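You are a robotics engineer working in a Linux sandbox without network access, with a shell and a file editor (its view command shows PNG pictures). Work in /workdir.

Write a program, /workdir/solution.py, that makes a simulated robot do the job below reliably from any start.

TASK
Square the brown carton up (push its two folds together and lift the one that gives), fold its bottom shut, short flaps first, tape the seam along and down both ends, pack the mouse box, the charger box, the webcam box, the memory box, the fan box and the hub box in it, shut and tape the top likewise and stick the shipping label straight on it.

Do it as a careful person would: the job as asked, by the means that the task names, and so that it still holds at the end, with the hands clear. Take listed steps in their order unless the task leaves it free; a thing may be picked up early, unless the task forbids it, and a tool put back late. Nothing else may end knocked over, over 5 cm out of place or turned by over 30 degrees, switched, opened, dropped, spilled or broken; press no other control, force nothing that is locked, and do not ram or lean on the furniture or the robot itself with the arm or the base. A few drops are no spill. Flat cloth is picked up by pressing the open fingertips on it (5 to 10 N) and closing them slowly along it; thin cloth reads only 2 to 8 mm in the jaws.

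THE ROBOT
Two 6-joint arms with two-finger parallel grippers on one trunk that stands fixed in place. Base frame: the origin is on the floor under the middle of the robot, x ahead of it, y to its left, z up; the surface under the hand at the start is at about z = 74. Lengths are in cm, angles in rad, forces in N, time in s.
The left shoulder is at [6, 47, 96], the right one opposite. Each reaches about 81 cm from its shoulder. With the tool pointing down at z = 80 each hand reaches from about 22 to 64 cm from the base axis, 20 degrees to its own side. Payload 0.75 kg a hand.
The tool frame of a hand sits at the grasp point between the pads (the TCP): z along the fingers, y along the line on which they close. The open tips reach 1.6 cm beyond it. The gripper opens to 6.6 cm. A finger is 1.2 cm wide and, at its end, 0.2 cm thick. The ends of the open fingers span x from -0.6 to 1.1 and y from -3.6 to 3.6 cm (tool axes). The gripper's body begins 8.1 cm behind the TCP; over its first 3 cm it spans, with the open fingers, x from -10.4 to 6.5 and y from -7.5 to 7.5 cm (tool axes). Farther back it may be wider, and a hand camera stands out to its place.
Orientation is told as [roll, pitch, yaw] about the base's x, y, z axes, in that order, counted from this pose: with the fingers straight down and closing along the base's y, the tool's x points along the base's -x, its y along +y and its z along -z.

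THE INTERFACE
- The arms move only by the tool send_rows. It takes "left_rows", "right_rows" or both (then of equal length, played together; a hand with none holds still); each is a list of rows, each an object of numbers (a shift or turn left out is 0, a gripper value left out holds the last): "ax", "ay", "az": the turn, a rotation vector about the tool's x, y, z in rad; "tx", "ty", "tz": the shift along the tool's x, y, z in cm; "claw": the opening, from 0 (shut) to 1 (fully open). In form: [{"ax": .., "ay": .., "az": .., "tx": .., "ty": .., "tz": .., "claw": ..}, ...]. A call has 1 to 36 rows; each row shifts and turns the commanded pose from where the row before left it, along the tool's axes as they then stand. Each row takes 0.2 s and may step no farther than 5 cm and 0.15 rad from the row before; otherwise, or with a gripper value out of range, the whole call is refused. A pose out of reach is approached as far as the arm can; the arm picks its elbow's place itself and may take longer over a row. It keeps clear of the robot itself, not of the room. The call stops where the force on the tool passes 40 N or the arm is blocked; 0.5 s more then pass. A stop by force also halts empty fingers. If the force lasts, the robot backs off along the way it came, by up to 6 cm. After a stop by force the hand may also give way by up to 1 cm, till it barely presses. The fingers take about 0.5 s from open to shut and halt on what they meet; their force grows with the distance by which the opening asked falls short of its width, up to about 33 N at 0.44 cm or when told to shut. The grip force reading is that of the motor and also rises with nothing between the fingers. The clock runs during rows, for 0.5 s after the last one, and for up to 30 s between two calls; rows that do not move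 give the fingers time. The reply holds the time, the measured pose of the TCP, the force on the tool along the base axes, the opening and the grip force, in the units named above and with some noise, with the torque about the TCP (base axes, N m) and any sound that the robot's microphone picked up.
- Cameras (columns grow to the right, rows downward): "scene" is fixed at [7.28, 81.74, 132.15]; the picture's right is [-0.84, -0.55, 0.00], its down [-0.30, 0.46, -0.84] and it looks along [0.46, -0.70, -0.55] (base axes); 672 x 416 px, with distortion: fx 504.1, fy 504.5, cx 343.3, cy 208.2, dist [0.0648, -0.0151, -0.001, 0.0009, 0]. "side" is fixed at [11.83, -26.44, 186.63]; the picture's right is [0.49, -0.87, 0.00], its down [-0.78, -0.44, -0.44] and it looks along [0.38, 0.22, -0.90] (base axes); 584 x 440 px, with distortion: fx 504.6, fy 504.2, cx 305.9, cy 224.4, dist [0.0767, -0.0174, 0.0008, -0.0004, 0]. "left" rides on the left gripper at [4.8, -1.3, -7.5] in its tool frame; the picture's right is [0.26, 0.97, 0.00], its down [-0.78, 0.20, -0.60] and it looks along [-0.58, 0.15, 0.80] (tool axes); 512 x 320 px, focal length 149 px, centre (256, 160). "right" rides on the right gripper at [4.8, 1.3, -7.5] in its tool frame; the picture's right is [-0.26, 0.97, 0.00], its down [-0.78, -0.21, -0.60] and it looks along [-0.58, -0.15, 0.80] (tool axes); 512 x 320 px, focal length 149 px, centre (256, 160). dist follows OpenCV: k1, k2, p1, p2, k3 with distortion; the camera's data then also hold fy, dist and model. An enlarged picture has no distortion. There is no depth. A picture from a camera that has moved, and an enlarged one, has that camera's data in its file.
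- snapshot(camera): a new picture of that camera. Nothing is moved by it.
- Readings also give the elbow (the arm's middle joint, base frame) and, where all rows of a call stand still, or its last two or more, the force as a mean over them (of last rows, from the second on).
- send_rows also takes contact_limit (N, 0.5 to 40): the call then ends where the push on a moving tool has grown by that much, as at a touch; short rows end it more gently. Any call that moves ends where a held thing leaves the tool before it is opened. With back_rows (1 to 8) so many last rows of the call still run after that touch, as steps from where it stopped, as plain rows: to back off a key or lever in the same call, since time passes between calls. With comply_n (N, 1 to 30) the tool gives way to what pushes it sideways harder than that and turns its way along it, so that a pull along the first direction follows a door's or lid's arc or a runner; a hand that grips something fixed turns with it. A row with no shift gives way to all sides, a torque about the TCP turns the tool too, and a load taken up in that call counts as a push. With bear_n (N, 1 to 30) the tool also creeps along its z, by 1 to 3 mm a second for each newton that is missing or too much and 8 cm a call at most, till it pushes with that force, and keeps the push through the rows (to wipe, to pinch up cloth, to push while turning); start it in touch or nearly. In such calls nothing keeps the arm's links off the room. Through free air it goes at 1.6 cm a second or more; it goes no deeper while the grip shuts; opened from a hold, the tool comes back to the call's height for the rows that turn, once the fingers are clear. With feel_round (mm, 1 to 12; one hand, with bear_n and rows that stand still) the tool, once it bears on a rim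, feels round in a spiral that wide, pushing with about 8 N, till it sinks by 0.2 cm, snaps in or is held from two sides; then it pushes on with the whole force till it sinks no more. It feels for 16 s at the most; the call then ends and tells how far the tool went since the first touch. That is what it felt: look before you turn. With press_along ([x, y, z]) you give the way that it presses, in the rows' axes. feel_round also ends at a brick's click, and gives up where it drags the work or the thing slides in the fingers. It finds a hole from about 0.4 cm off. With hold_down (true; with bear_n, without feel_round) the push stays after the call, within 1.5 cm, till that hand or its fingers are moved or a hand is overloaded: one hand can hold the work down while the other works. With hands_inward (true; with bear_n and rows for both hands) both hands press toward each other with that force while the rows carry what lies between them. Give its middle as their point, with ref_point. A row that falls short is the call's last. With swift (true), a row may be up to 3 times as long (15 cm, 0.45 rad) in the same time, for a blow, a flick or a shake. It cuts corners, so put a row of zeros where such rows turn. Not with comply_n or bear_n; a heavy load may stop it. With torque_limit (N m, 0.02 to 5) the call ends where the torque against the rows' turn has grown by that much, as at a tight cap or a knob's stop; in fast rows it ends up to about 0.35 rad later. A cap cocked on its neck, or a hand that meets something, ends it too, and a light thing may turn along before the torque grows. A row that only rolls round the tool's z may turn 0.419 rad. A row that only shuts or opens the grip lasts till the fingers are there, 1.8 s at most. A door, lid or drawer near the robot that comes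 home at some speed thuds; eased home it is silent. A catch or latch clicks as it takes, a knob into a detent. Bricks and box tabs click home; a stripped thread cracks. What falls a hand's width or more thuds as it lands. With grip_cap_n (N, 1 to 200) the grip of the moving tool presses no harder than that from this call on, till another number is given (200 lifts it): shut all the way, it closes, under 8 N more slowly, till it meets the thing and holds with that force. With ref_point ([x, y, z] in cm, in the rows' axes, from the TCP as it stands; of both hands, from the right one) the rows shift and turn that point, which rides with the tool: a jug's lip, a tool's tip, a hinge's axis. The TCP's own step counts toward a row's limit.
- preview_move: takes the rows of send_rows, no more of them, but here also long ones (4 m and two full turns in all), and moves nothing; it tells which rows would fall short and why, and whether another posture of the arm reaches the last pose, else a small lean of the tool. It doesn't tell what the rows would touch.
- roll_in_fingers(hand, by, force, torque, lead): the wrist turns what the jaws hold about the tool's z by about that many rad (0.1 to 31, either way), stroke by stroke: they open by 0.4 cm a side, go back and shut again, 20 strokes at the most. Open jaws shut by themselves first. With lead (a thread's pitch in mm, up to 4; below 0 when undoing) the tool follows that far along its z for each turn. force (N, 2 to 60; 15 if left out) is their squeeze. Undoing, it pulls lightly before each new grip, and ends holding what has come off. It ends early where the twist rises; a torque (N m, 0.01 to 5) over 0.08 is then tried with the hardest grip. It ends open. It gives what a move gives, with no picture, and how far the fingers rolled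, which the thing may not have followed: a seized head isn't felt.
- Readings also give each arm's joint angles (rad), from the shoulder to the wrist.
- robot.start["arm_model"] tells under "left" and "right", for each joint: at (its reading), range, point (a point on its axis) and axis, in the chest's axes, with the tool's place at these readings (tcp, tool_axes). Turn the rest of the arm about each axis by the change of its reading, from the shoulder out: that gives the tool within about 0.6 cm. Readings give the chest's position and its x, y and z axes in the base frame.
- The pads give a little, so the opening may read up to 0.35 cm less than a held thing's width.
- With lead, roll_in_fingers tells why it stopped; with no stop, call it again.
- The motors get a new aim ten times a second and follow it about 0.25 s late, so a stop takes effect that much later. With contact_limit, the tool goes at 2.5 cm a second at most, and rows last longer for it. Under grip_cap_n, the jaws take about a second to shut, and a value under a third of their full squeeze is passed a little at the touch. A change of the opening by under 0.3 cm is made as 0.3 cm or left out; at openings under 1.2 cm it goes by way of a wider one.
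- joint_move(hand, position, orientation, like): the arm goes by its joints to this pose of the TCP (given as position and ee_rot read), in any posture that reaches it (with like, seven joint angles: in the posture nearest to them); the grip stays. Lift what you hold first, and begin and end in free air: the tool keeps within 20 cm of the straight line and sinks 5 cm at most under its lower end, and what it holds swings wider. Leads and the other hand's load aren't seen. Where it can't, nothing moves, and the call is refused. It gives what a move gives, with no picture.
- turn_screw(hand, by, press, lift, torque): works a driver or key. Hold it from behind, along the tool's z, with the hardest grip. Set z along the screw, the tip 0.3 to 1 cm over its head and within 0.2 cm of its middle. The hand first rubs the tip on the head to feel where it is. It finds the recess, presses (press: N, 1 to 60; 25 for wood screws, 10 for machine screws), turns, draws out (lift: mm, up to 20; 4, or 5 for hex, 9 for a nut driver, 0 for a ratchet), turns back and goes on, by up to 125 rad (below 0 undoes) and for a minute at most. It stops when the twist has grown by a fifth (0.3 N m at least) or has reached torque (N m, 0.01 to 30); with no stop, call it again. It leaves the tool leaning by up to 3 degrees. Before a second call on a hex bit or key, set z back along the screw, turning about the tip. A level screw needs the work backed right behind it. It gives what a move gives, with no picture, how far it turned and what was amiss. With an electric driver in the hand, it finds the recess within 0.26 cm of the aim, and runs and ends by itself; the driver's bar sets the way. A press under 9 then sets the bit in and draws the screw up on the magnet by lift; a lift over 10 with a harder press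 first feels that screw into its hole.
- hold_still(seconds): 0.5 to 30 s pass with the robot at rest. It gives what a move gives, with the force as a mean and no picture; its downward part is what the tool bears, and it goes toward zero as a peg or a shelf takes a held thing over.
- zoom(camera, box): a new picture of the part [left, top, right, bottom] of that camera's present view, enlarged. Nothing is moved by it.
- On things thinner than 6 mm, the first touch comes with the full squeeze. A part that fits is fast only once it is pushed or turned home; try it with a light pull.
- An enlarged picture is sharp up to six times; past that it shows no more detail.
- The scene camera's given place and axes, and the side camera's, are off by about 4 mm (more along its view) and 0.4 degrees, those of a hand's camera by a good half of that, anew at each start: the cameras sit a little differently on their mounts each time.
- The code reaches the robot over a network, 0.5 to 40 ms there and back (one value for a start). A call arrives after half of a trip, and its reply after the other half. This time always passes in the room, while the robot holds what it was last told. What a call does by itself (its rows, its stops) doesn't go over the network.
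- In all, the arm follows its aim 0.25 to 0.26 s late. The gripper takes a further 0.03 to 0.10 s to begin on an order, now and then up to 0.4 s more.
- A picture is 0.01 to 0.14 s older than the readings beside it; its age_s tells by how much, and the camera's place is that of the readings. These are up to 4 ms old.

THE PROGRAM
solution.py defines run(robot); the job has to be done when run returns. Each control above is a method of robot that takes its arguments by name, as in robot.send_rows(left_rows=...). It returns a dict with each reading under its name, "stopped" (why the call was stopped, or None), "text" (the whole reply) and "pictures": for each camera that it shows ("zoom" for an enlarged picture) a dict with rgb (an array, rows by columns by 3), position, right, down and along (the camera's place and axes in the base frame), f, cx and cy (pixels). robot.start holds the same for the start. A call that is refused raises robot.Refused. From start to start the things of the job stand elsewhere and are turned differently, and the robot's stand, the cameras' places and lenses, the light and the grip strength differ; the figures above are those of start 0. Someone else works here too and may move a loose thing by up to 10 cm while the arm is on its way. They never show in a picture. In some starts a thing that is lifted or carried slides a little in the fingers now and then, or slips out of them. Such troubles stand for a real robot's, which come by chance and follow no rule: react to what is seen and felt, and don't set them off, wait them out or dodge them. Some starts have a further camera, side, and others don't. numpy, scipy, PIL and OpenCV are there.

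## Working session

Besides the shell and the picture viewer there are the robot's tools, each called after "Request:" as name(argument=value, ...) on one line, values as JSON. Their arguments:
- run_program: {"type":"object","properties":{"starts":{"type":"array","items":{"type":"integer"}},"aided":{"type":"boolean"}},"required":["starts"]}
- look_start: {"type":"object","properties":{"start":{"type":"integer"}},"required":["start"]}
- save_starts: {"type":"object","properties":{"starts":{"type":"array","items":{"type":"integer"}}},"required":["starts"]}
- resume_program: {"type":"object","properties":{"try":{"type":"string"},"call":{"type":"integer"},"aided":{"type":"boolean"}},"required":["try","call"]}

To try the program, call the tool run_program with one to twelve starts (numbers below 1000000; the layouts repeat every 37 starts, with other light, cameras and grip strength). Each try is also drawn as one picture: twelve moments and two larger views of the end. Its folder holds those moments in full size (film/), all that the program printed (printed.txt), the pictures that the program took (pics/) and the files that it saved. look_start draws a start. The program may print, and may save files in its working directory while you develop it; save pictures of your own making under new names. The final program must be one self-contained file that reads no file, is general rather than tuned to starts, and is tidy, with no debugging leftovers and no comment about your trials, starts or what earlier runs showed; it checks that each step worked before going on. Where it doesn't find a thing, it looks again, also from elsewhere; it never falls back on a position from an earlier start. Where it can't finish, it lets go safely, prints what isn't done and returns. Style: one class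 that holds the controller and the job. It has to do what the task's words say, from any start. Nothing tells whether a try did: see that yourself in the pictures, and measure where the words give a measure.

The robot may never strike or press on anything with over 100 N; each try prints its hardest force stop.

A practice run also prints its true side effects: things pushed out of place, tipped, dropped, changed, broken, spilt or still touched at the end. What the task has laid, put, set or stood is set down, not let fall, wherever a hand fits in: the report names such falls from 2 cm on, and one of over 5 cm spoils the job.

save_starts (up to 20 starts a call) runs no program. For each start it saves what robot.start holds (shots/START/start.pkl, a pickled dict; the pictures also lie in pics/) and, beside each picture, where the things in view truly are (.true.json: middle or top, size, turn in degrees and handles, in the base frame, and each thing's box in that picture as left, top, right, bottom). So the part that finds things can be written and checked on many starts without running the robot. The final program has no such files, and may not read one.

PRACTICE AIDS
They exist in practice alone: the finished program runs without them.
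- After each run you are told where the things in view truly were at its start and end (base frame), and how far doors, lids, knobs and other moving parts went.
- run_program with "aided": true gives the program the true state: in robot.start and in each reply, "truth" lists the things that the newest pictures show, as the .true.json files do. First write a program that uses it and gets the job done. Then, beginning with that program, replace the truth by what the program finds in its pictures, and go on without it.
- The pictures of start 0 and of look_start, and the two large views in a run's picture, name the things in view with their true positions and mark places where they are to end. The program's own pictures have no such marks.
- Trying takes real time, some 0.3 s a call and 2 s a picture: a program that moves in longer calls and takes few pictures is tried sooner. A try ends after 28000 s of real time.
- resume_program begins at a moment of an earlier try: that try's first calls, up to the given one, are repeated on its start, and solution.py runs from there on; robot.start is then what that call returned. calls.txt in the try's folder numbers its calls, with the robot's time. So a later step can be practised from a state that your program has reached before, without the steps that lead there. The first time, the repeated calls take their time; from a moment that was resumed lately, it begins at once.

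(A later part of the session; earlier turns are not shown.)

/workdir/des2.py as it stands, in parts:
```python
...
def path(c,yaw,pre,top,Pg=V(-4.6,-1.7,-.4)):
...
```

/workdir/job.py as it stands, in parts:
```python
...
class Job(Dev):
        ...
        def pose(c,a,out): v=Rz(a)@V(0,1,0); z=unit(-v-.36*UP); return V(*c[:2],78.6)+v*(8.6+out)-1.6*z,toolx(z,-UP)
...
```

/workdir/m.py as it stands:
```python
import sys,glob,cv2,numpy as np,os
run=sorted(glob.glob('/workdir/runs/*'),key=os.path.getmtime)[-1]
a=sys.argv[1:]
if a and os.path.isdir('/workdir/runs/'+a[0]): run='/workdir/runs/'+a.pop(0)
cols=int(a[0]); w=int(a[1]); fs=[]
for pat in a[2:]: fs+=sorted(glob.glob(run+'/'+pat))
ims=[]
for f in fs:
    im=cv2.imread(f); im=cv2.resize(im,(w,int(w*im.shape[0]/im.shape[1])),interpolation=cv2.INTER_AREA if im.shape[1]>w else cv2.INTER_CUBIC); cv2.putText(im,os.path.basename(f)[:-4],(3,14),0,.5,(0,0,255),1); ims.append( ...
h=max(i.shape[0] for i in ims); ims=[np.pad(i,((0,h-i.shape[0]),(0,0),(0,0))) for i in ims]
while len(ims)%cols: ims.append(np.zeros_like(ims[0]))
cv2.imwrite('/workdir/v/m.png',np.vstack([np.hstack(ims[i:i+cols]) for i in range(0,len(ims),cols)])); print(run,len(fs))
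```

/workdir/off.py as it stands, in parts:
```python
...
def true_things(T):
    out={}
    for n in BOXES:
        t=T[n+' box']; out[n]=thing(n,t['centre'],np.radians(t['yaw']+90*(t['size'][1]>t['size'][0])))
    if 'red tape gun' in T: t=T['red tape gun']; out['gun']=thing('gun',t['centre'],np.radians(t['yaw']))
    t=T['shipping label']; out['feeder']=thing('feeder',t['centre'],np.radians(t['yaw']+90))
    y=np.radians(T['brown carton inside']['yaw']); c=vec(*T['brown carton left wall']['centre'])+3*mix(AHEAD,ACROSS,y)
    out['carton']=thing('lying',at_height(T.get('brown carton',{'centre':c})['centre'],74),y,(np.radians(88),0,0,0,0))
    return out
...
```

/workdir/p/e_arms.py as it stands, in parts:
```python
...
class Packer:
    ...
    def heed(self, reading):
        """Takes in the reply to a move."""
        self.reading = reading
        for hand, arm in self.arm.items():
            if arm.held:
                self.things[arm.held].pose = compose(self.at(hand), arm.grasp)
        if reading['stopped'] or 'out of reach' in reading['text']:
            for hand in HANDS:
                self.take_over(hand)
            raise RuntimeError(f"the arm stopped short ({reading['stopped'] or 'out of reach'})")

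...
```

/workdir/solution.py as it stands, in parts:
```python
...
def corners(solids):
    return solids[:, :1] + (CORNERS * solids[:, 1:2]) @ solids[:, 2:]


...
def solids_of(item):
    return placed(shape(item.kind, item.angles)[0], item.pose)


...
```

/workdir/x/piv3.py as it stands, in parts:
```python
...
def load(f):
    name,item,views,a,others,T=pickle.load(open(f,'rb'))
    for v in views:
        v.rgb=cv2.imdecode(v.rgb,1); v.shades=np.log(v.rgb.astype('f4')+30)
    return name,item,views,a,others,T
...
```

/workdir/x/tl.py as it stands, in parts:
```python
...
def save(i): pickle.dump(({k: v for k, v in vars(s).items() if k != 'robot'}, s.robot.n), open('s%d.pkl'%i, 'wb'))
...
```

```bash
cd /workdir && for n in 444 445 446 447 448 449 450 451 452 453 454 455; do echo "== $n"; grep "^DROP\|^ERROR\|GUN OK" runs/133_start$n/log.txt | grep -v "'dropped'" | sed -e "s/RuntimeError(//" -e "s/; the commanded pose is now the measured one//" -e "s/(the readings are from after the stop)//" -e "s/the arm stopped short (stopped in//" -e "s/'centre': //" -e "s/'//g" | cut -c1-200; done
```

```text
== 444
DROP u 2.5 home [ 44.18 -31.36  76.9 ] w 0.00 {[38.6, -33.5, 76.9], yaw: 0.0, tilt: 0}
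DROP u 6.2 home [ 44.18 -31.36  76.9 ] w 2.41 {[35.7, -34.6, 87.3], yaw: -44.0, tilt: 66}
ERROR rec 414  row 23 (right hand): the held thing left the tool)) [recover:2233, free_hand:2198, put_gun_back:1987, move_gun:8, move_gun:1968, move:1075, heed:965]
DROP u 3.3 home [ 44.18 -31.36  76.9 ] w 0.00 {[34.6, -46.4, 76.9], yaw: 48.0, tilt: 0}
ERROR 5 514 there is no way for the tape gun) [tape_seam:2069, take_gun:1965, rearing_way:1931]
ERROR rec 524  row 35 (right hand): the force on the tool passed its limit at 62 N )) [recover:2233, free_hand:2198, put_gun_back:1987, move_gun:8, move_gun:1968, move:1075, heed:965]
== 445
DROP u 2.3 home [ 52.51 -30.97  76.9 ] w 0.00 {[47.0, -32.1, 76.9], yaw: 2.0, tilt: 0}
DROP u 2.3 home [ 52.51 -30.97  76.9 ] w 0.00 {[42.6, -30.4, 76.9], yaw: -22.0, tilt: 0}
DROP u 4.2 home [ 52.51 -30.97  76.9 ] w 2.20 {[37.3, -26.3, 85.7], yaw: -25.0, tilt: 42}
DROP u 3.0 home [ 52.51 -30.97  76.9 ] w 0.00 {[46.5, -38.6, 76.9], yaw: 11.0, tilt: 0}
GUN OK
== 446
DROP u 6.1 home [ 45.5  -20.61  76.9 ] w 0.00 {[39.8, -27.2, 93.2], yaw: -36.0, tilt: 67}
ERROR 5 386 the gun is not to be seen) [tape_seam:2069, take_gun:1964, grip_gun:1935, close_in:1294, hover:1286, find:1262]
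ERROR 5 438  row 17 (left hand): the force on the tool passed its limit at 40 N )) [tape_seam:2069, take_gun:1964, grip_gun:1935, close_in:1294, hover:1286, find:1258, look_around:1209, travel:1160, h
ERROR 5 452 a pose is out of reach) [tape_seam:2068, close_long_flaps:1802, hover:1285, approach:1170]
ERROR 5 461 a pose is out of reach) [tape_seam:2068, close_long_flaps:1802, hover:1285, approach:1170]
== 447
DROP u 4.8 home [ 56.65 -24.91  76.9 ] w 2.24 {[45.7, -26.3, 87.1], yaw: -33.0, tilt: 54}
DROP u 3.8 home [ 56.65 -24.91  76.9 ] w 2.20 {[46.3, -25.8, 85.1], yaw: -7.0, tilt: 39}
DROP u 3.7 home [ 56.65 -24.91  76.9 ] w 0.00 {[42.1, -29.5, 76.9], yaw: 3.0, tilt: 0}
DROP u 3.7 home [ 56.65 -24.91  76.9 ] w 0.00 {[38.5, -29.6, 86.8], yaw: 1.0, tilt: 48}
GUN OK
== 448
DROP u 2.5 home [ 42.76 -42.    76.9 ] w 0.00 {[36.7, -44.2, 76.9], yaw: -3.0, tilt: 0}
DROP u 3.7 home [ 42.76 -42.    76.9 ] w 0.00 {[33.1, -44.1, 87.0], yaw: 7.0, tilt: 49}
DROP u 3.4 home [ 42.76 -42.    76.9 ] w 0.00 {[23.5, -55.4, 86.4], yaw: 30.0, tilt: 45}
ERROR 5 546 the gun is not to be seen) [tape_seam:2069, take_gun:1964, grip_gun:1935, close_in:1294, hover:1286, find:1262]
ERROR 5 641 the gun is not to be seen) [tape_seam:2069, take_gun:1964, grip_gun:1935, close_in:1294, hover:1286, find:1262]
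== 449
ERROR 2 200  row 8 (right hand): the force on the tool passed its limit at 40 N )) [square_up:1705, break_open:1668, move:1075, heed:965]
DROP u 2.3 home [ 49.77 -39.8   76.9 ] w 0.00 {[43.6, -43.1, 76.9], yaw: 6.0, tilt: 0}
DROP u 4.8 home [ 49.77 -39.8   76.9 ] w 2.21 {[32.5, -41.1, 87.5], yaw: -2.0, tilt: 58}
ERROR rec 402 a pose is out of reach) [recover:2233, free_hand:2198, put_gun_back:1984, move_gun:8, move_gun:1968, move:1074]
ERROR rec 404 a pose is out of reach) [recover:2233, free_hand:2198, put_gun_back:1984, move_gun:8, move_gun:1968, move:1074]
ERROR rec 406 a pose is out of reach) [recover:2233, free_hand:2198, put_gun_back:1984, move_gun:8, move_gun:1968, move:1074]
ERROR rec 408 a pose is out of reach) [recover:2233, free_hand:2198, put_gun_back:1984, move_gun:8, move_gun:1968, move:1074]
== 450
DROP u 5.1 home [ 44.89 -22.24  76.9 ] w 2.23 {[30.1, -26.7, 87.5], yaw: -3.0, tilt: 58}
DROP u 3.6 home [ 44.89 -22.24  76.9 ] w 0.00 {[40.0, -22.1, 86.5], yaw: 2.0, tilt: 46}
DROP u 3.4 home [ 44.89 -22.24  76.9 ] w 0.00 {[30.7, -37.7, 76.9], yaw: 53.0, tilt: 0}
DROP u 3.4 home [ 30.7  -37.51  76.9 ] w 0.00 {[23.6, -43.5, 86.2], yaw: 52.0, tilt: 43}
ERROR 5 519 the gun is not to be seen) [tape_seam:2069, take_gun:1964, grip_gun:1935, close_in:1294, hover:1286, find:1262]
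== 451
DROP u 2.6 home [ 40.65 -31.27  76.9 ] w 0.00 {[34.6, -34.4, 76.9], yaw: 2.0, tilt: 0}
DROP u 2.8 home [ 40.65 -31.27  76.9 ] w 0.00 {[31.4, -43.9, 76.9], yaw: 28.0, tilt: 0}
DROP u 3.1 home [ 40.65 -31.27  76.9 ] w 0.00 {[30.0, -53.5, 76.9], yaw: 65.0, tilt: 0}
ERROR 5 429 there is no way for the tape gun) [tape_seam:2069, take_gun:1965, rearing_way:1931]
DROP u 2.7 home [ 40.65 -31.27  76.9 ] w 0.00 {[35.7, -34.4, 76.9], yaw: 9.0, tilt: 0}
== 452
DROP u 3.5 home [ 44.92 -27.68  76.9 ] w 0.00 {[41.3, -25.9, 86.6], yaw: -1.0, tilt: 47}
ERROR 5 327 there is no way for the tape gun) [tape_seam:2069, take_gun:1965, rearing_way:1931]
ERROR rec 339  row 5 (right hand): the held thing left the tool)) [recover:2233, free_hand:2198, put_gun_back:1988, let_go_of_gun:1949, move:1075, heed:965]
DROP u 5.2 home [ 34.98 -32.37  76.9 ] w 2.23 {[32.9, -30.0, 87.5], yaw: -30.0, tilt: 57}
DROP u 5.4 home [ 34.98 -32.37  76.9 ] w 2.35 {[31.2, -31.9, 87.0], yaw: -37.0, tilt: 58}
== 453
DROP u 2.8 home [ 51.88 -20.    76.9 ] w 0.00 {[37.5, -24.1, 76.9], yaw: 17.0, tilt: 0}
DROP u 3.5 home [ 51.88 -20.    76.9 ] w 0.00 {[28.9, -25.0, 86.4], yaw: 34.0, tilt: 44}
ERROR 5 396 there is no way for the tape gun) [tape_seam:2069, take_gun:1965, rearing_way:1931]
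ERROR rec 406  row 33 (right hand): the held thing left the tool)) [recover:2233, free_hand:2198, put_gun_back:1987, move_gun:8, move_gun:1968, move:1075, heed:965]
ERROR 5 487 the gun is not to be seen) [tape_seam:2069, take_gun:1964, grip_gun:1935, close_in:1294, hover:1286, find:1262]
== 454
DROP u 4.9 home [ 57.17 -20.43  76.9 ] w 2.24 {[42.5, -22.5, 87.3], yaw: -26.0, tilt: 56}
DROP u 3.4 home [ 57.17 -20.43  76.9 ] w 0.00 {[38.4, -27.5, 76.9], yaw: -5.0, tilt: 0}
DROP u 2.4 home [ 57.17 -20.43  76.9 ] w 0.00 {[32.8, -29.7, 76.9], yaw: -1.0, tilt: 0}
DROP u 4.9 home [ 57.17 -20.43  76.9 ] w 2.28 {[32.3, -36.8, 86.8], yaw: 5.0, tilt: 54}
ERROR rec 465 a pose is out of reach) [recover:2233, free_hand:2198, put_gun_back:1984, move_gun:8, move_gun:1968, move:1074]
ERROR rec 467 a pose is out of reach) [recover:2233, free_hand:2198, put_gun_back:1984, move_gun:8, move_gun:1968, move:1074]
== 455
DROP u 3.9 home [ 45.12 -22.23  76.9 ] w 0.00 {[28.6, -33.2, 80.1], yaw: 23.0, tilt: 28}
ERROR 5 387 the gun is not to be seen) [tape_seam:2069, take_gun:1964, grip_gun:1935, close_in:1294, hover:1286, find:1262]
ERROR 5 440  row 19 (left hand): the force on the tool passed its limit at 47 N )) [tape_seam:2069, take_gun:1964, grip_gun:1935, close_in:1294, hover:1286, find:1258, look_around:1209, travel:1160, h
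ERROR 5 539 the gun is not to be seen) [tape_seam:2069, take_gun:1964, grip_gun:1935, close_in:1294, hover:1286, find:1262]
ERROR rec 603 the carton is not to be seen) [recover:2241, find:1262]
ERROR rec 667 the carton is not to be seen) [recover:2241, find:1262]
```

```bash
cd /workdir && cat > x/q1.py <<'E'
import pickle,sys,glob,re
sys.path.insert(0,'/workdir')
import os; os.chdir('/tmp')
from solution import *
for r,c in (('096_start116',303),('096_start116',327),('099_start252',706),('113_start310',276),('113_start310',748),('116_start313',753),('118_start324',787),('122_start347',715),('132_start435',353),('133_start444',414),('133_start453',406)):
    f='/workdir/runs/%s/e%d.pkl'%(r,c)
    if not os.path.exists(f): print(r,c,'none'); continue
    d,n=pickle.load(open(f,'rb')); g=d['things']['gun']
    low=corners(solids_of(g))[...,2].min()-74
    print(r,c,'centre',g.pose[0],'lowest %.1f'%low,'pitch %.0f'%np.degrees(np.arcsin(-g.pose[1][2,0])),'z',g.pose[1][:,2],'w',d['reading']['right_width'])
E
python3 x/q1.py; grep -h -A12 "^ERROR.*left the tool" runs/096_start116/log.txt runs/099_start252/log.txt runs/113_start310/log.txt runs/116_start313/log.txt| grep "^ERROR\|spot gun" | cut -c1-140; grep -B6 -A8 "^ERROR 2" runs/133_start449/log.txt | cut -c1-220
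```

```text
096_start116 303 centre [ 46.91 -36.25  91.57] lowest 2.5 pitch 65 z [ 0.67 -0.61  0.42] w 0.0
096_start116 327 centre [ 30.83 -48.33  82.17] lowest 0.3 pitch 21 z [0.29 0.2  0.94] w 0.0
099_start252 706 centre [ 28.88 -20.24  93.  ] lowest 3.8 pitch 67 z [0.92 0.   0.39] w 0.0
113_start310 276 centre [ 41.4  -30.81  81.75] lowest 0.7 pitch 17 z [ 0.29 -0.04  0.96] w 0.0
113_start310 748 centre [ 40.58 -30.78  88.53] lowest 0.2 pitch 57 z [ 0.82 -0.18  0.55] w 0.0
116_start313 753 centre [ 42.1  -33.84  82.01] lowest 0.5 pitch 19 z [0.32 0.02 0.95] w 0.0
118_start324 787 centre [ 40.33 -27.    82.92] lowest 0.4 pitch 23 z [0.39 0.   0.92] w 0.0
122_start347 715 centre [ 40.56 -31.45  83.23] lowest 0.4 pitch 24 z [ 0.41 -0.06  0.91] w 0.0
132_start435 353 centre [ 39.39 -26.63  90.47] lowest 1.5 pitch 65 z [ 0.87 -0.24  0.43] w 0.0
133_start444 414 centre [ 40.72 -31.13  87.99] lowest -0.2 pitch 55 z [ 0.81 -0.12  0.57] w 0.0
133_start453 406 centre [ 47.52 -19.21  84.36] lowest 2.7 pitch 19 z [0.32 0.04 0.95] w 0.0
ERROR 5 303 RuntimeError('the arm stopped short (stopped in row 22 (right hand): the held thing left the tool; the commanded pose is now the
   311 spot gun gun [ 35.42 -46.36  76.9 ] yaw 32.8 q0.96 c0.62 moved 15.3 | err [0.12 0.34 0.  ] 0.8 tilt 0 | find_fallen:1207 free_hand:20
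   311 spot gun gun [ 34.99 -47.38  77.8 ] yaw 33.0 q0.92 c0.62 moved 16.3 | err [-0.31 -0.68  0.9 ] 1.0 tilt 0 | find_fallen:1207 free_hand
ERROR 5 327 RuntimeError('the arm stopped short (stopped in row 6 (right hand): the held thing left the tool; the commanded pose is now the 
   336 spot gun gun [ 33.27 -47.99  76.9 ] yaw 32.8 q0.95 c0.43 moved 2.4 | err [0.17 0.41 0.  ] 0.8 tilt 0 | find_fallen:1207 free_hand:205
   336 spot gun gun [ 32.72 -48.86  77.8 ] yaw 30.3 q0.80 c0.41 moved 1.9 | err [-0.38 -0.46  0.9 ] -1.7 tilt 0 | find_fallen:1207 free_hand
ERROR 16 706 RuntimeError('the arm stopped short (stopped in row 21 (right hand): the held thing left the tool; the commanded pose is now th
ERROR 5 276 RuntimeError('the arm stopped short (stopped in row 5 (right hand): the held thing left the tool; the commanded pose is now the 
   286 spot gun gun [ 42.82 -30.79  76.9 ] yaw -8.9 q0.93 c0.30 moved 1.4 | err [0.02 0.31 0.  ] 0.1 tilt 0 | <genexpr>:1232 spot_fallen:123
   286 spot gun gun [ 42.77 -30.68  77.8 ] yaw -8.7 q0.92 c0.34 moved 1.4 | err [-0.03  0.42  0.9 ] 0.3 tilt 0 | <genexpr>:1232 spot_fallen:
   286 spot gun gun [ 42.71 -30.27  80.1 ] yaw -8.7 q0.72 c0.29 moved 1.4 | err [-0.09  0.83  3.2 ] 0.3 tilt 0 | <genexpr>:1232 spot_fallen:
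   309 spot gun gun [ 42.8  -30.82  76.9 ] yaw -8.9 q0.93 c0.26 moved 0.0 | err [-0.    0.28  0.  ] 0.1 tilt 0 | hover:1271 close_in:1279 gr
   314 spot gun gun [ 42.79 -30.83  76.9 ] yaw -8.8 q0.92 c0.31 moved 0.0 | err [-0.01  0.27  0.  ] 0.2 tilt 0 | close_in:1282 grip_gun:1909
ERROR 16 748 RuntimeError('the arm stopped short (stopped in row 15 (right hand): the held thing left the tool; the commanded pose is now th
   796 spot gun gun [ 34.05 -36.15  76.9 ] yaw 11.7 q0.93 c0.33 moved 8.4 | err [-0.05  0.25  0.  ] -0.3 tilt 0 | hover:1271 close_in:1279 g
ERROR 16 753 RuntimeError('the arm stopped short (stopped in row 5 (right hand): the held thing left the tool; the commanded pose is now the
   763 spot gun gun [ 43.24 -33.62  76.9 ] yaw 3.2 q0.92 c0.49 moved 1.2 | err [0.14 0.08 0.  ] 0.2 tilt 0 | <genexpr>:1232 spot_fallen:1233
   763 spot gun gun [ 42.97 -33.49  77.8 ] yaw 3.5 q0.83 c0.50 moved 1.0 | err [-0.13  0.21  0.9 ] 0.5 tilt 0 | <genexpr>:1232 spot_fallen:1
   789 spot gun gun [ 43.23 -33.63  76.9 ] yaw 3.1 q0.97 c0.43 moved 0.0 | err [0.13 0.07 0.  ] 0.1 tilt 0 | hover:1271 close_in:1279 grip_g
   793 spot gun gun [ 43.27 -33.62  76.9 ] yaw 3.2 q0.97 c0.43 moved 0.0 | err [0.17 0.08 0.  ] 0.2 tilt 0 | close_in:1282 grip_gun:1912 tak
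   175 spot hub hub [40.15 49.44 75.2 ] yaw 89.4 q1.00 c0.70 moved 0.2 | err [-0.05  0.04  0.  ] 0.4 tilt 0 | set_box_down:1495 move_box:1537 make_room:1545
STEP 2 square the carton up  call 175 t 252 real 370
   181 spot carton lying [41.74 -3.6  74.  ] yaw -82.0 [88.  0.  0.  0.  0.] q0.70 c0.76 moved 0.1 | err [ 0.04 -0.   -0.2 ] -0.0 bab=0 bat=0 baw=178 frb=0 frt=0 leb=0 let=0 lew=2 | hover:1286 drag_carton:1652 square_up:
   189 spot carton lying [45.1   8.57 74.  ] yaw -100.3 [88.  0.  0.  0.  0.] q0.71 c0.76 moved 0.9 | err [ 0.   -0.03 -0.2 ] -0.3 bab=0 baw=178 frb=0 frt=0 leb=0 let=0 lew=2 rib=0 | drag_carton:1658 square_up:1704
   195 spot carton lying [45.15  8.55 74.  ] yaw -100.3 [88.  0.  0.  0.  0.] q0.76 c0.70 moved 0.1 | err [ 0.05 -0.05 -0.2 ] -0.3 bab=0 bat=0 baw=178 frb=0 leb=0 let=0 lew=2 rib=0 rit=0 riw=2 | hover:1286 break_open:166
  STOPPED 200 stopped in row 8 (right hand): the force on the tool passed its limit at 40 N (the readings are from after the stop); the commanded pose is now the measured one
ERROR 2 200 RuntimeError('the arm stopped short (stopped in row 8 (right hand): the force on the tool passed its limit at 40 N (the readings are from after the stop); the commanded pose is now the measured one)') ['squar
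RECOVER 200
   212 spot carton lying [45.11  8.53 74.  ] yaw -100.4 [88.  0.  0.  0.  0.] q0.81 c0.77 moved 0.0 | err [ 0.01 -0.07 -0.2 ] -0.4 bab=0 bat=0 baw=178 frb=0 frt=0 | recover:2241 recover:2376 <genexpr>:2260
STEP 2 square the carton up  call 212 t 309 real 415
   218 spot carton lying [45.13  8.53 74.  ] yaw -100.2 [88.  0.  0.  0.  0.] q0.77 c0.76 moved 0.0 | err [ 0.03 -0.07 -0.2 ] -0.2 bab=0 bat=0 baw=178 frb=0 frt=0 leb=0 let=0 lew=2 rib=0 rit=0 riw=2 | hover:1286 break_op
   233 spot carton lying [44.93  9.83 74.  ] yaw -100.8 [64.  0.  0.  0.  0.] q0.78 c0.76 moved 1.3 | err [ 0.03  0.03 -0.2 ] 0.2 bab=0 bat=0 baw=155 frb=0 frt=0 leb=0 let=0 lew=25 rib=0 rit=-0 riw=25 | break_open:1683 s
   239 spot carton lying [44.9   9.79 74.  ] yaw -101.0 [64.  0.  0.  0.  0.] q0.81 c0.82 moved 0.0 | err [ 0.   -0.01 -0.2 ] 0.0 bab=0 bat=0 baw=155 frb=0 leb=0 let=0 lew=25 rib=0 riw=25 | hover:1286 bend_past_square:16
   250 spot carton lying [46.51 12.05 74.  ] yaw -100.1 [-2.  0.  0.  0.  0.] q0.86 c0.66 moved 2.8 | err [ 0.01  0.05 -0.2 ] -0.1 bab=0 bat=0 baw=88 frb=-0 frt=0 leb=1 let=0 lew=92 rib=0 rit=-0 riw=92 | square_up:1709
STEP 3 stand it up  call 250 t 384 real 478
```

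```bash
cd /workdir && grep -H "^ERROR.*left the tool" runs/{1[0-3][0-9]}_start*/log.txt runs/1[0-3][0-9]_start*/log.txt 2>/dev/null | grep -v "gun\|133_" | sed -e 's/RuntimeError(.the arm stopped short (stopped in//' -e 's/: the held thing left the tool; the commanded pose is now the measured one).)//' -e "s/'//g" -e 's/runs.//' -e 's/.log.txt:ERROR//' | cut -c1-120 | sort -u
```

```text
105_start231 8 477  row 4 (left hand) [pack:1496, approach:1136, travel:1125, heed:941]
110_start252 13 650  row 3 (left hand) [pack:1537, take_box:1456, move:1061, heed:957]
116_start315 1 152  row 1 (left hand) [make_room:1529, move_box:1521, set_box_down:1475, lower_box:1483, lower:1067, mov
116_start317 9 467  row 15 (left hand) [pack:1555, approach:1158, travel:1147, heed:958]
118_start329 13 633  row 3 (left hand) [pack:1552, take_box:1460, move:1062, heed:958]
122_start336 12 578  row 3 (left hand) [pack:1550, take_box:1460, move:1062, heed:958]
122_start345 1 97  row 3 (left hand) [make_room:1529, move_box:1520, take_box:1460, move:1062, heed:958]
122_start345 11 608  row 3 (left hand) [pack:1550, take_box:1460, move:1062, heed:958]
128_start419 9 488  row 3 (left hand) [pack:1565, take_box:1475, move:1075, heed:965]
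129_start422 9 506  row 3 (left hand) [pack:1565, take_box:1475, move:1075, heed:965]
129_start430 11 595  row 3 (left hand) [pack:1565, take_box:1475, move:1075, heed:965]
132_start434 12 608  row 3 (left hand) [pack:1565, take_box:1475, move:1075, heed:965]
132_start434 13 723  row 3 (left hand) [pack:1565, take_box:1475, move:1075, heed:965]
```

```bash
cd /workdir && for n in 446 448 450 453 455; do echo == $n; grep -A14 "^DROP" runs/133_start$n/log.txt | grep "^DROP\|gun gun" | cut -c1-150 | tail -8; done; cat pic.py | head -30; grep -n "^PLATFORM\|^TABLE\|^PARK" p/*.py
```

```text
== 446
DROP u 6.1 home [ 45.5  -20.61  76.9 ] w 0.00 {'centre': [39.8, -27.2, 93.2], 'yaw': -36.0, 'tilt': 67}
   315 MISS gun gun [ 32.36 -26.    76.9 ] yaw -27.8 q0.44 c0.01 moved 7.7 | err [ 0.46  2.   -3.3 ] -0.8 tilt 90 | <genexpr>:1245 spot_fallen:1246 fi
   315 MISS gun gun [ 33.   -25.67  77.8 ] yaw -26.8 q0.37 c0.15 moved 7.2 | err [ 1.1   2.33 -2.4 ] 0.2 tilt 90 | <genexpr>:1245 spot_fallen:1246 fin
   315 MISS gun gun [ 28.47 -23.78  80.1 ] yaw -29.0 q0.36 c0.16 moved 12.0 | err [-3.43  4.22 -0.1 ] -2.0 tilt 90 | <genexpr>:1245 spot_fallen:1246 f
   315 MISS gun gun [ 50.42 -37.54  81.4 ] yaw -33.8 q0.49 c0.09 moved 14.7 | err [18.52 -9.54  1.2 ] -6.8 tilt 90 | <genexpr>:1245 spot_fallen:1246 f
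   343 MISS gun gun [ 39.54 -26.59  76.9 ] yaw -10.4 q0.52 c0.12 moved 0.7 | err [ 7.64  1.41 -3.3 ] 16.6 tilt 90 | hover:1286 close_in:1294 grip_gun:
   346 MISS gun gun [ 32.69 -34.72  76.9 ] yaw 62.9 q0.64 c0.21 moved 10.6 | err [ 0.79 -6.72 -3.3 ] 89.9 tilt 90 | hover:1286 close_in:1294 grip_gun:
   386 MISS gun gun [ 17.72 -37.15  76.9 ] yaw 162.1 q0.33 c0.09 moved 24.4 | err [-14.18  -9.15  -3.3 ] -170.9 tilt 90 | <genexpr>:1259 hover:1286 cl
== 448
   421 MISS gun gun [ 32.26 -52.99  77.8 ] yaw 21.3 q0.66 c0.56 moved 9.3 | err [0.16 1.01 0.9 ] 0.3 tilt 0 | <genexpr>:1245 spot_fallen:1246 find_fal
   421 MISS gun gun [ 28.94 -57.    80.1 ] yaw -4.9 q0.45 c0.21 moved 14.0 | err [-3.16 -3.    3.2 ] -25.9 tilt 0 | <genexpr>:1245 spot_fallen:1246 fi
   421 MISS gun gun [ 32.76 -62.34  81.4 ] yaw 83.7 q0.39 c0.19 moved 18.6 | err [ 0.66 -8.34  4.5 ] 62.7 tilt 0 | <genexpr>:1245 spot_fallen:1246 fin
   451 spot gun gun [ 32.33 -53.52  76.9 ] yaw 21.2 q0.86 c0.69 moved 0.0 | err [0.23 0.48 0.  ] 0.2 tilt 0 | hover:1286 close_in:1294 grip_gun:1935
   458 spot gun gun [ 32.36 -53.51  76.9 ] yaw 21.2 q0.89 c0.68 moved 0.0 | err [0.26 0.49 0.  ] 0.2 tilt 0 | close_in:1297 grip_gun:1935 take_gun:196
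DROP u 3.4 home [ 42.76 -42.    76.9 ] w 0.00 {'centre': [23.5, -55.4, 86.4], 'yaw': 30.0, 'tilt': 45}
   503 MISS gun gun [ 19.1  -52.64  76.9 ] yaw 48.8 q0.27 c0.05 moved 5.4 |  | hover:1286 close_in:1294 grip_gun:1935
   546 MISS gun gun [28.38  0.97 76.9 ] yaw -98.3 q0.41 c0.05 moved 56.2 |  | <genexpr>:1259 hover:1286 close_in:1294
== 450
DROP u 3.4 home [ 30.7  -37.51  76.9 ] w 0.00 {'centre': [23.6, -43.5, 86.2], 'yaw': 52.0, 'tilt': 43}
   447 MISS gun gun [ 57.01 -72.98  76.9 ] yaw -102.8 q0.56 c0.10 moved 44.3 |  | <genexpr>:1245 spot_fallen:1246 find_fallen:1276
   447 MISS gun gun [ 13.71 -45.55  77.8 ] yaw 94.8 q0.57 c0.31 moved 10.5 |  | <genexpr>:1245 spot_fallen:1246 find_fallen:1276
   447 MISS gun gun [ 52.97 -66.25  80.1 ] yaw 42.4 q0.53 c0.09 moved 36.9 |  | <genexpr>:1245 spot_fallen:1246 find_fallen:1276
   447 MISS gun gun [ 39.82 -52.11  81.4 ] yaw -64.3 q0.33 c0.05 moved 18.0 |  | <genexpr>:1245 spot_fallen:1246 find_fallen:1276
   476 MISS gun gun [ 24.19 -43.    76.9 ] yaw 61.5 q0.16 c0.01 moved 0.4 |  | hover:1286 close_in:1294 grip_gun:1935
   479 MISS gun gun [ 26.5  -30.58  76.9 ] yaw 11.5 q0.23 c0.11 moved 13.0 |  | hover:1286 close_in:1294 grip_gun:1935
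   519 MISS gun gun [42.3 11.5 76.9] yaw -32.5 q0.22 c0.04 moved 57.8 |  | <genexpr>:1259 hover:1286 close_in:1294
== 453
   345 spot gun gun [ 37.45 -24.04  76.9 ] yaw 17.5 q0.92 c0.62 moved 0.0 | err [-0.05  0.06  0.  ] 0.5 tilt 0 | close_in:1297 grip_gun:1935 take_gun:
DROP u 3.5 home [ 51.88 -20.    76.9 ] w 0.00 {'centre': [28.9, -25.0, 86.4], 'yaw': 34.0, 'tilt': 44}
   362 spot gun gun [ 33.56 -32.83  76.9 ] yaw 80.8 q0.92 c0.61 moved 9.3 | err [-0.04  0.07  0.  ] 0.8 tilt 0 | <genexpr>:1245 spot_fallen:1246 find_
   362 spot gun gun [ 33.32 -32.64  77.8 ] yaw 81.3 q0.86 c0.58 moved 9.0 | err [-0.28  0.26  0.9 ] 1.3 tilt 0 | <genexpr>:1245 spot_fallen:1246 find_
   362 MISS gun gun [ 32.31 -32.12  80.1 ] yaw 79.7 q0.71 c0.35 moved 8.1 | err [-1.29  0.78  3.2 ] -0.3 tilt 0 | <genexpr>:1245 spot_fallen:1246 find
   362 MISS gun gun [ 31.94 -31.88  81.4 ] yaw 80.7 q0.65 c0.33 moved 7.7 | err [-1.66  1.02  4.5 ] 0.7 tilt 0 | <genexpr>:1245 spot_fallen:1246 find_
   389 spot gun gun [ 33.56 -32.85  76.9 ] yaw 80.8 q0.93 c0.51 moved 0.0 | err [-0.04  0.05  0.  ] 0.8 tilt 0 | hover:1286 close_in:1294 grip_gun:193
   394 spot gun gun [ 33.57 -32.85  76.9 ] yaw 80.9 q0.92 c0.62 moved 0.0 | err [-0.03  0.05  0.  ] 0.9 tilt 0 | close_in:1297 grip_gun:1935 take_gun:
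== 455
DROP u 3.9 home [ 45.12 -22.23  76.9 ] w 0.00 {'centre': [28.6, -33.2, 80.1], 'yaw': 23.0, 'tilt': 28}
   314 MISS gun gun [ 29.2  -32.95  76.9 ] yaw 31.4 q0.69 c0.31 moved 3.6 | err [ 0.6   0.35 -3.2 ] 8.4 tilt 28 | <genexpr>:1245 spot_fallen:1246 find
   314 MISS gun gun [ 29.34 -32.73  77.8 ] yaw 31.9 q0.73 c0.34 moved 3.3 | err [ 0.74  0.57 -2.3 ] 8.9 tilt 28 | <genexpr>:1245 spot_fallen:1246 find
   314 MISS gun gun [ 29.41 -32.09  80.1 ] yaw 30.3 q0.70 c0.30 moved 2.7 | err [0.81 1.21 0.  ] 7.3 tilt 28 | <genexpr>:1245 spot_fallen:1246 find_fa
   314 MISS gun gun [ 29.45 -31.65  81.4 ] yaw 28.5 q0.68 c0.24 moved 2.3 | err [0.85 1.65 1.3 ] 5.5 tilt 28 | <genexpr>:1245 spot_fallen:1246 find_fa
   344 MISS gun gun [ 29.05 -32.72  76.9 ] yaw 27.1 q0.62 c0.22 moved 3.4 | err [ 0.35  0.58 -3.2 ] 4.1 tilt 28 | hover:1286 close_in:1294 grip_gun:19
   347 MISS gun gun [ 29.72 -33.22  76.9 ] yaw 40.6 q0.55 c0.27 moved 3.7 | err [ 1.02  0.08 -3.2 ] 17.6 tilt 28 | hover:1286 close_in:1294 grip_gun:1
   387 MISS gun gun [ 29.09 -32.97  76.9 ] yaw 28.7 q0.60 c0.18 moved 3.6 | err [ 0.39  0.33 -3.2 ] 5.7 tilt 28 | <genexpr>:1259 hover:1286 close_in:1
"""python3 pic.py RUN CALL... -> montage of the zoom pictures of these calls"""
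import sys,glob,os,subprocess
d='/workdir/runs/'+sys.argv[1]
z=[int(l.split()[0]) for l in open(d+'/calls.txt') if l.split()[3].startswith('zoom')]
pics=sorted(glob.glob(d+'/pics/*_zoom.png'),key=lambda f:int(os.path.basename(f).split('_')[0]))
want=[]
for a in sys.argv[2:]:
    lo,_,hi=a.partition('-'); want+=[p for c,p in zip(z,pics) if int(lo)<=c<=int(hi or lo)]
subprocess.run(['python3','/workdir/m.py',sys.argv[1],os.environ.get('C','4'),os.environ.get('W','340')]+['pics/'+os.path.basename(p) for p in want])
p/a_geo.py:20:TABLE, TABLE_EDGE = 74., 21.
p/a_geo.py:175:PARK = vec(-.3, -.4, 1.95, 0, 1.6, 0)
p/a_geo.py:232:PLATFORM = np.array([block((-30, -62, 80), (18, 62, 83.3))]
p/e_arms.py:3:TABLE_TOP = np.array([block((10, -90, 70), (110, 90, TABLE))])
```

```bash
cd /workdir && python3 pic.py 133_start446 306-315 && cp v/m.png v/m1.png && python3 pic.py 133_start455 305-314 && cp v/m.png v/m2.png && python3 pic.py 132_start435 354-360 && python3 -c "
from PIL import Image
ims=[Image.open('/workdir/v/%s.png'%n) for n in ('m1','m2','m')]
W=max(i.width for i in ims); o=Image.new('RGB',(W,sum(i.height for i in ims))); y=0
for i in ims: o.paste(i,(0,y)); y+=i.height
o.save('/workdir/v/m.png'); print(o.size)"
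```

```text
/workdir/runs/133_start446 3
/workdir/runs/133_start455 3
/workdir/runs/132_start435 2
(1360, 726)
```

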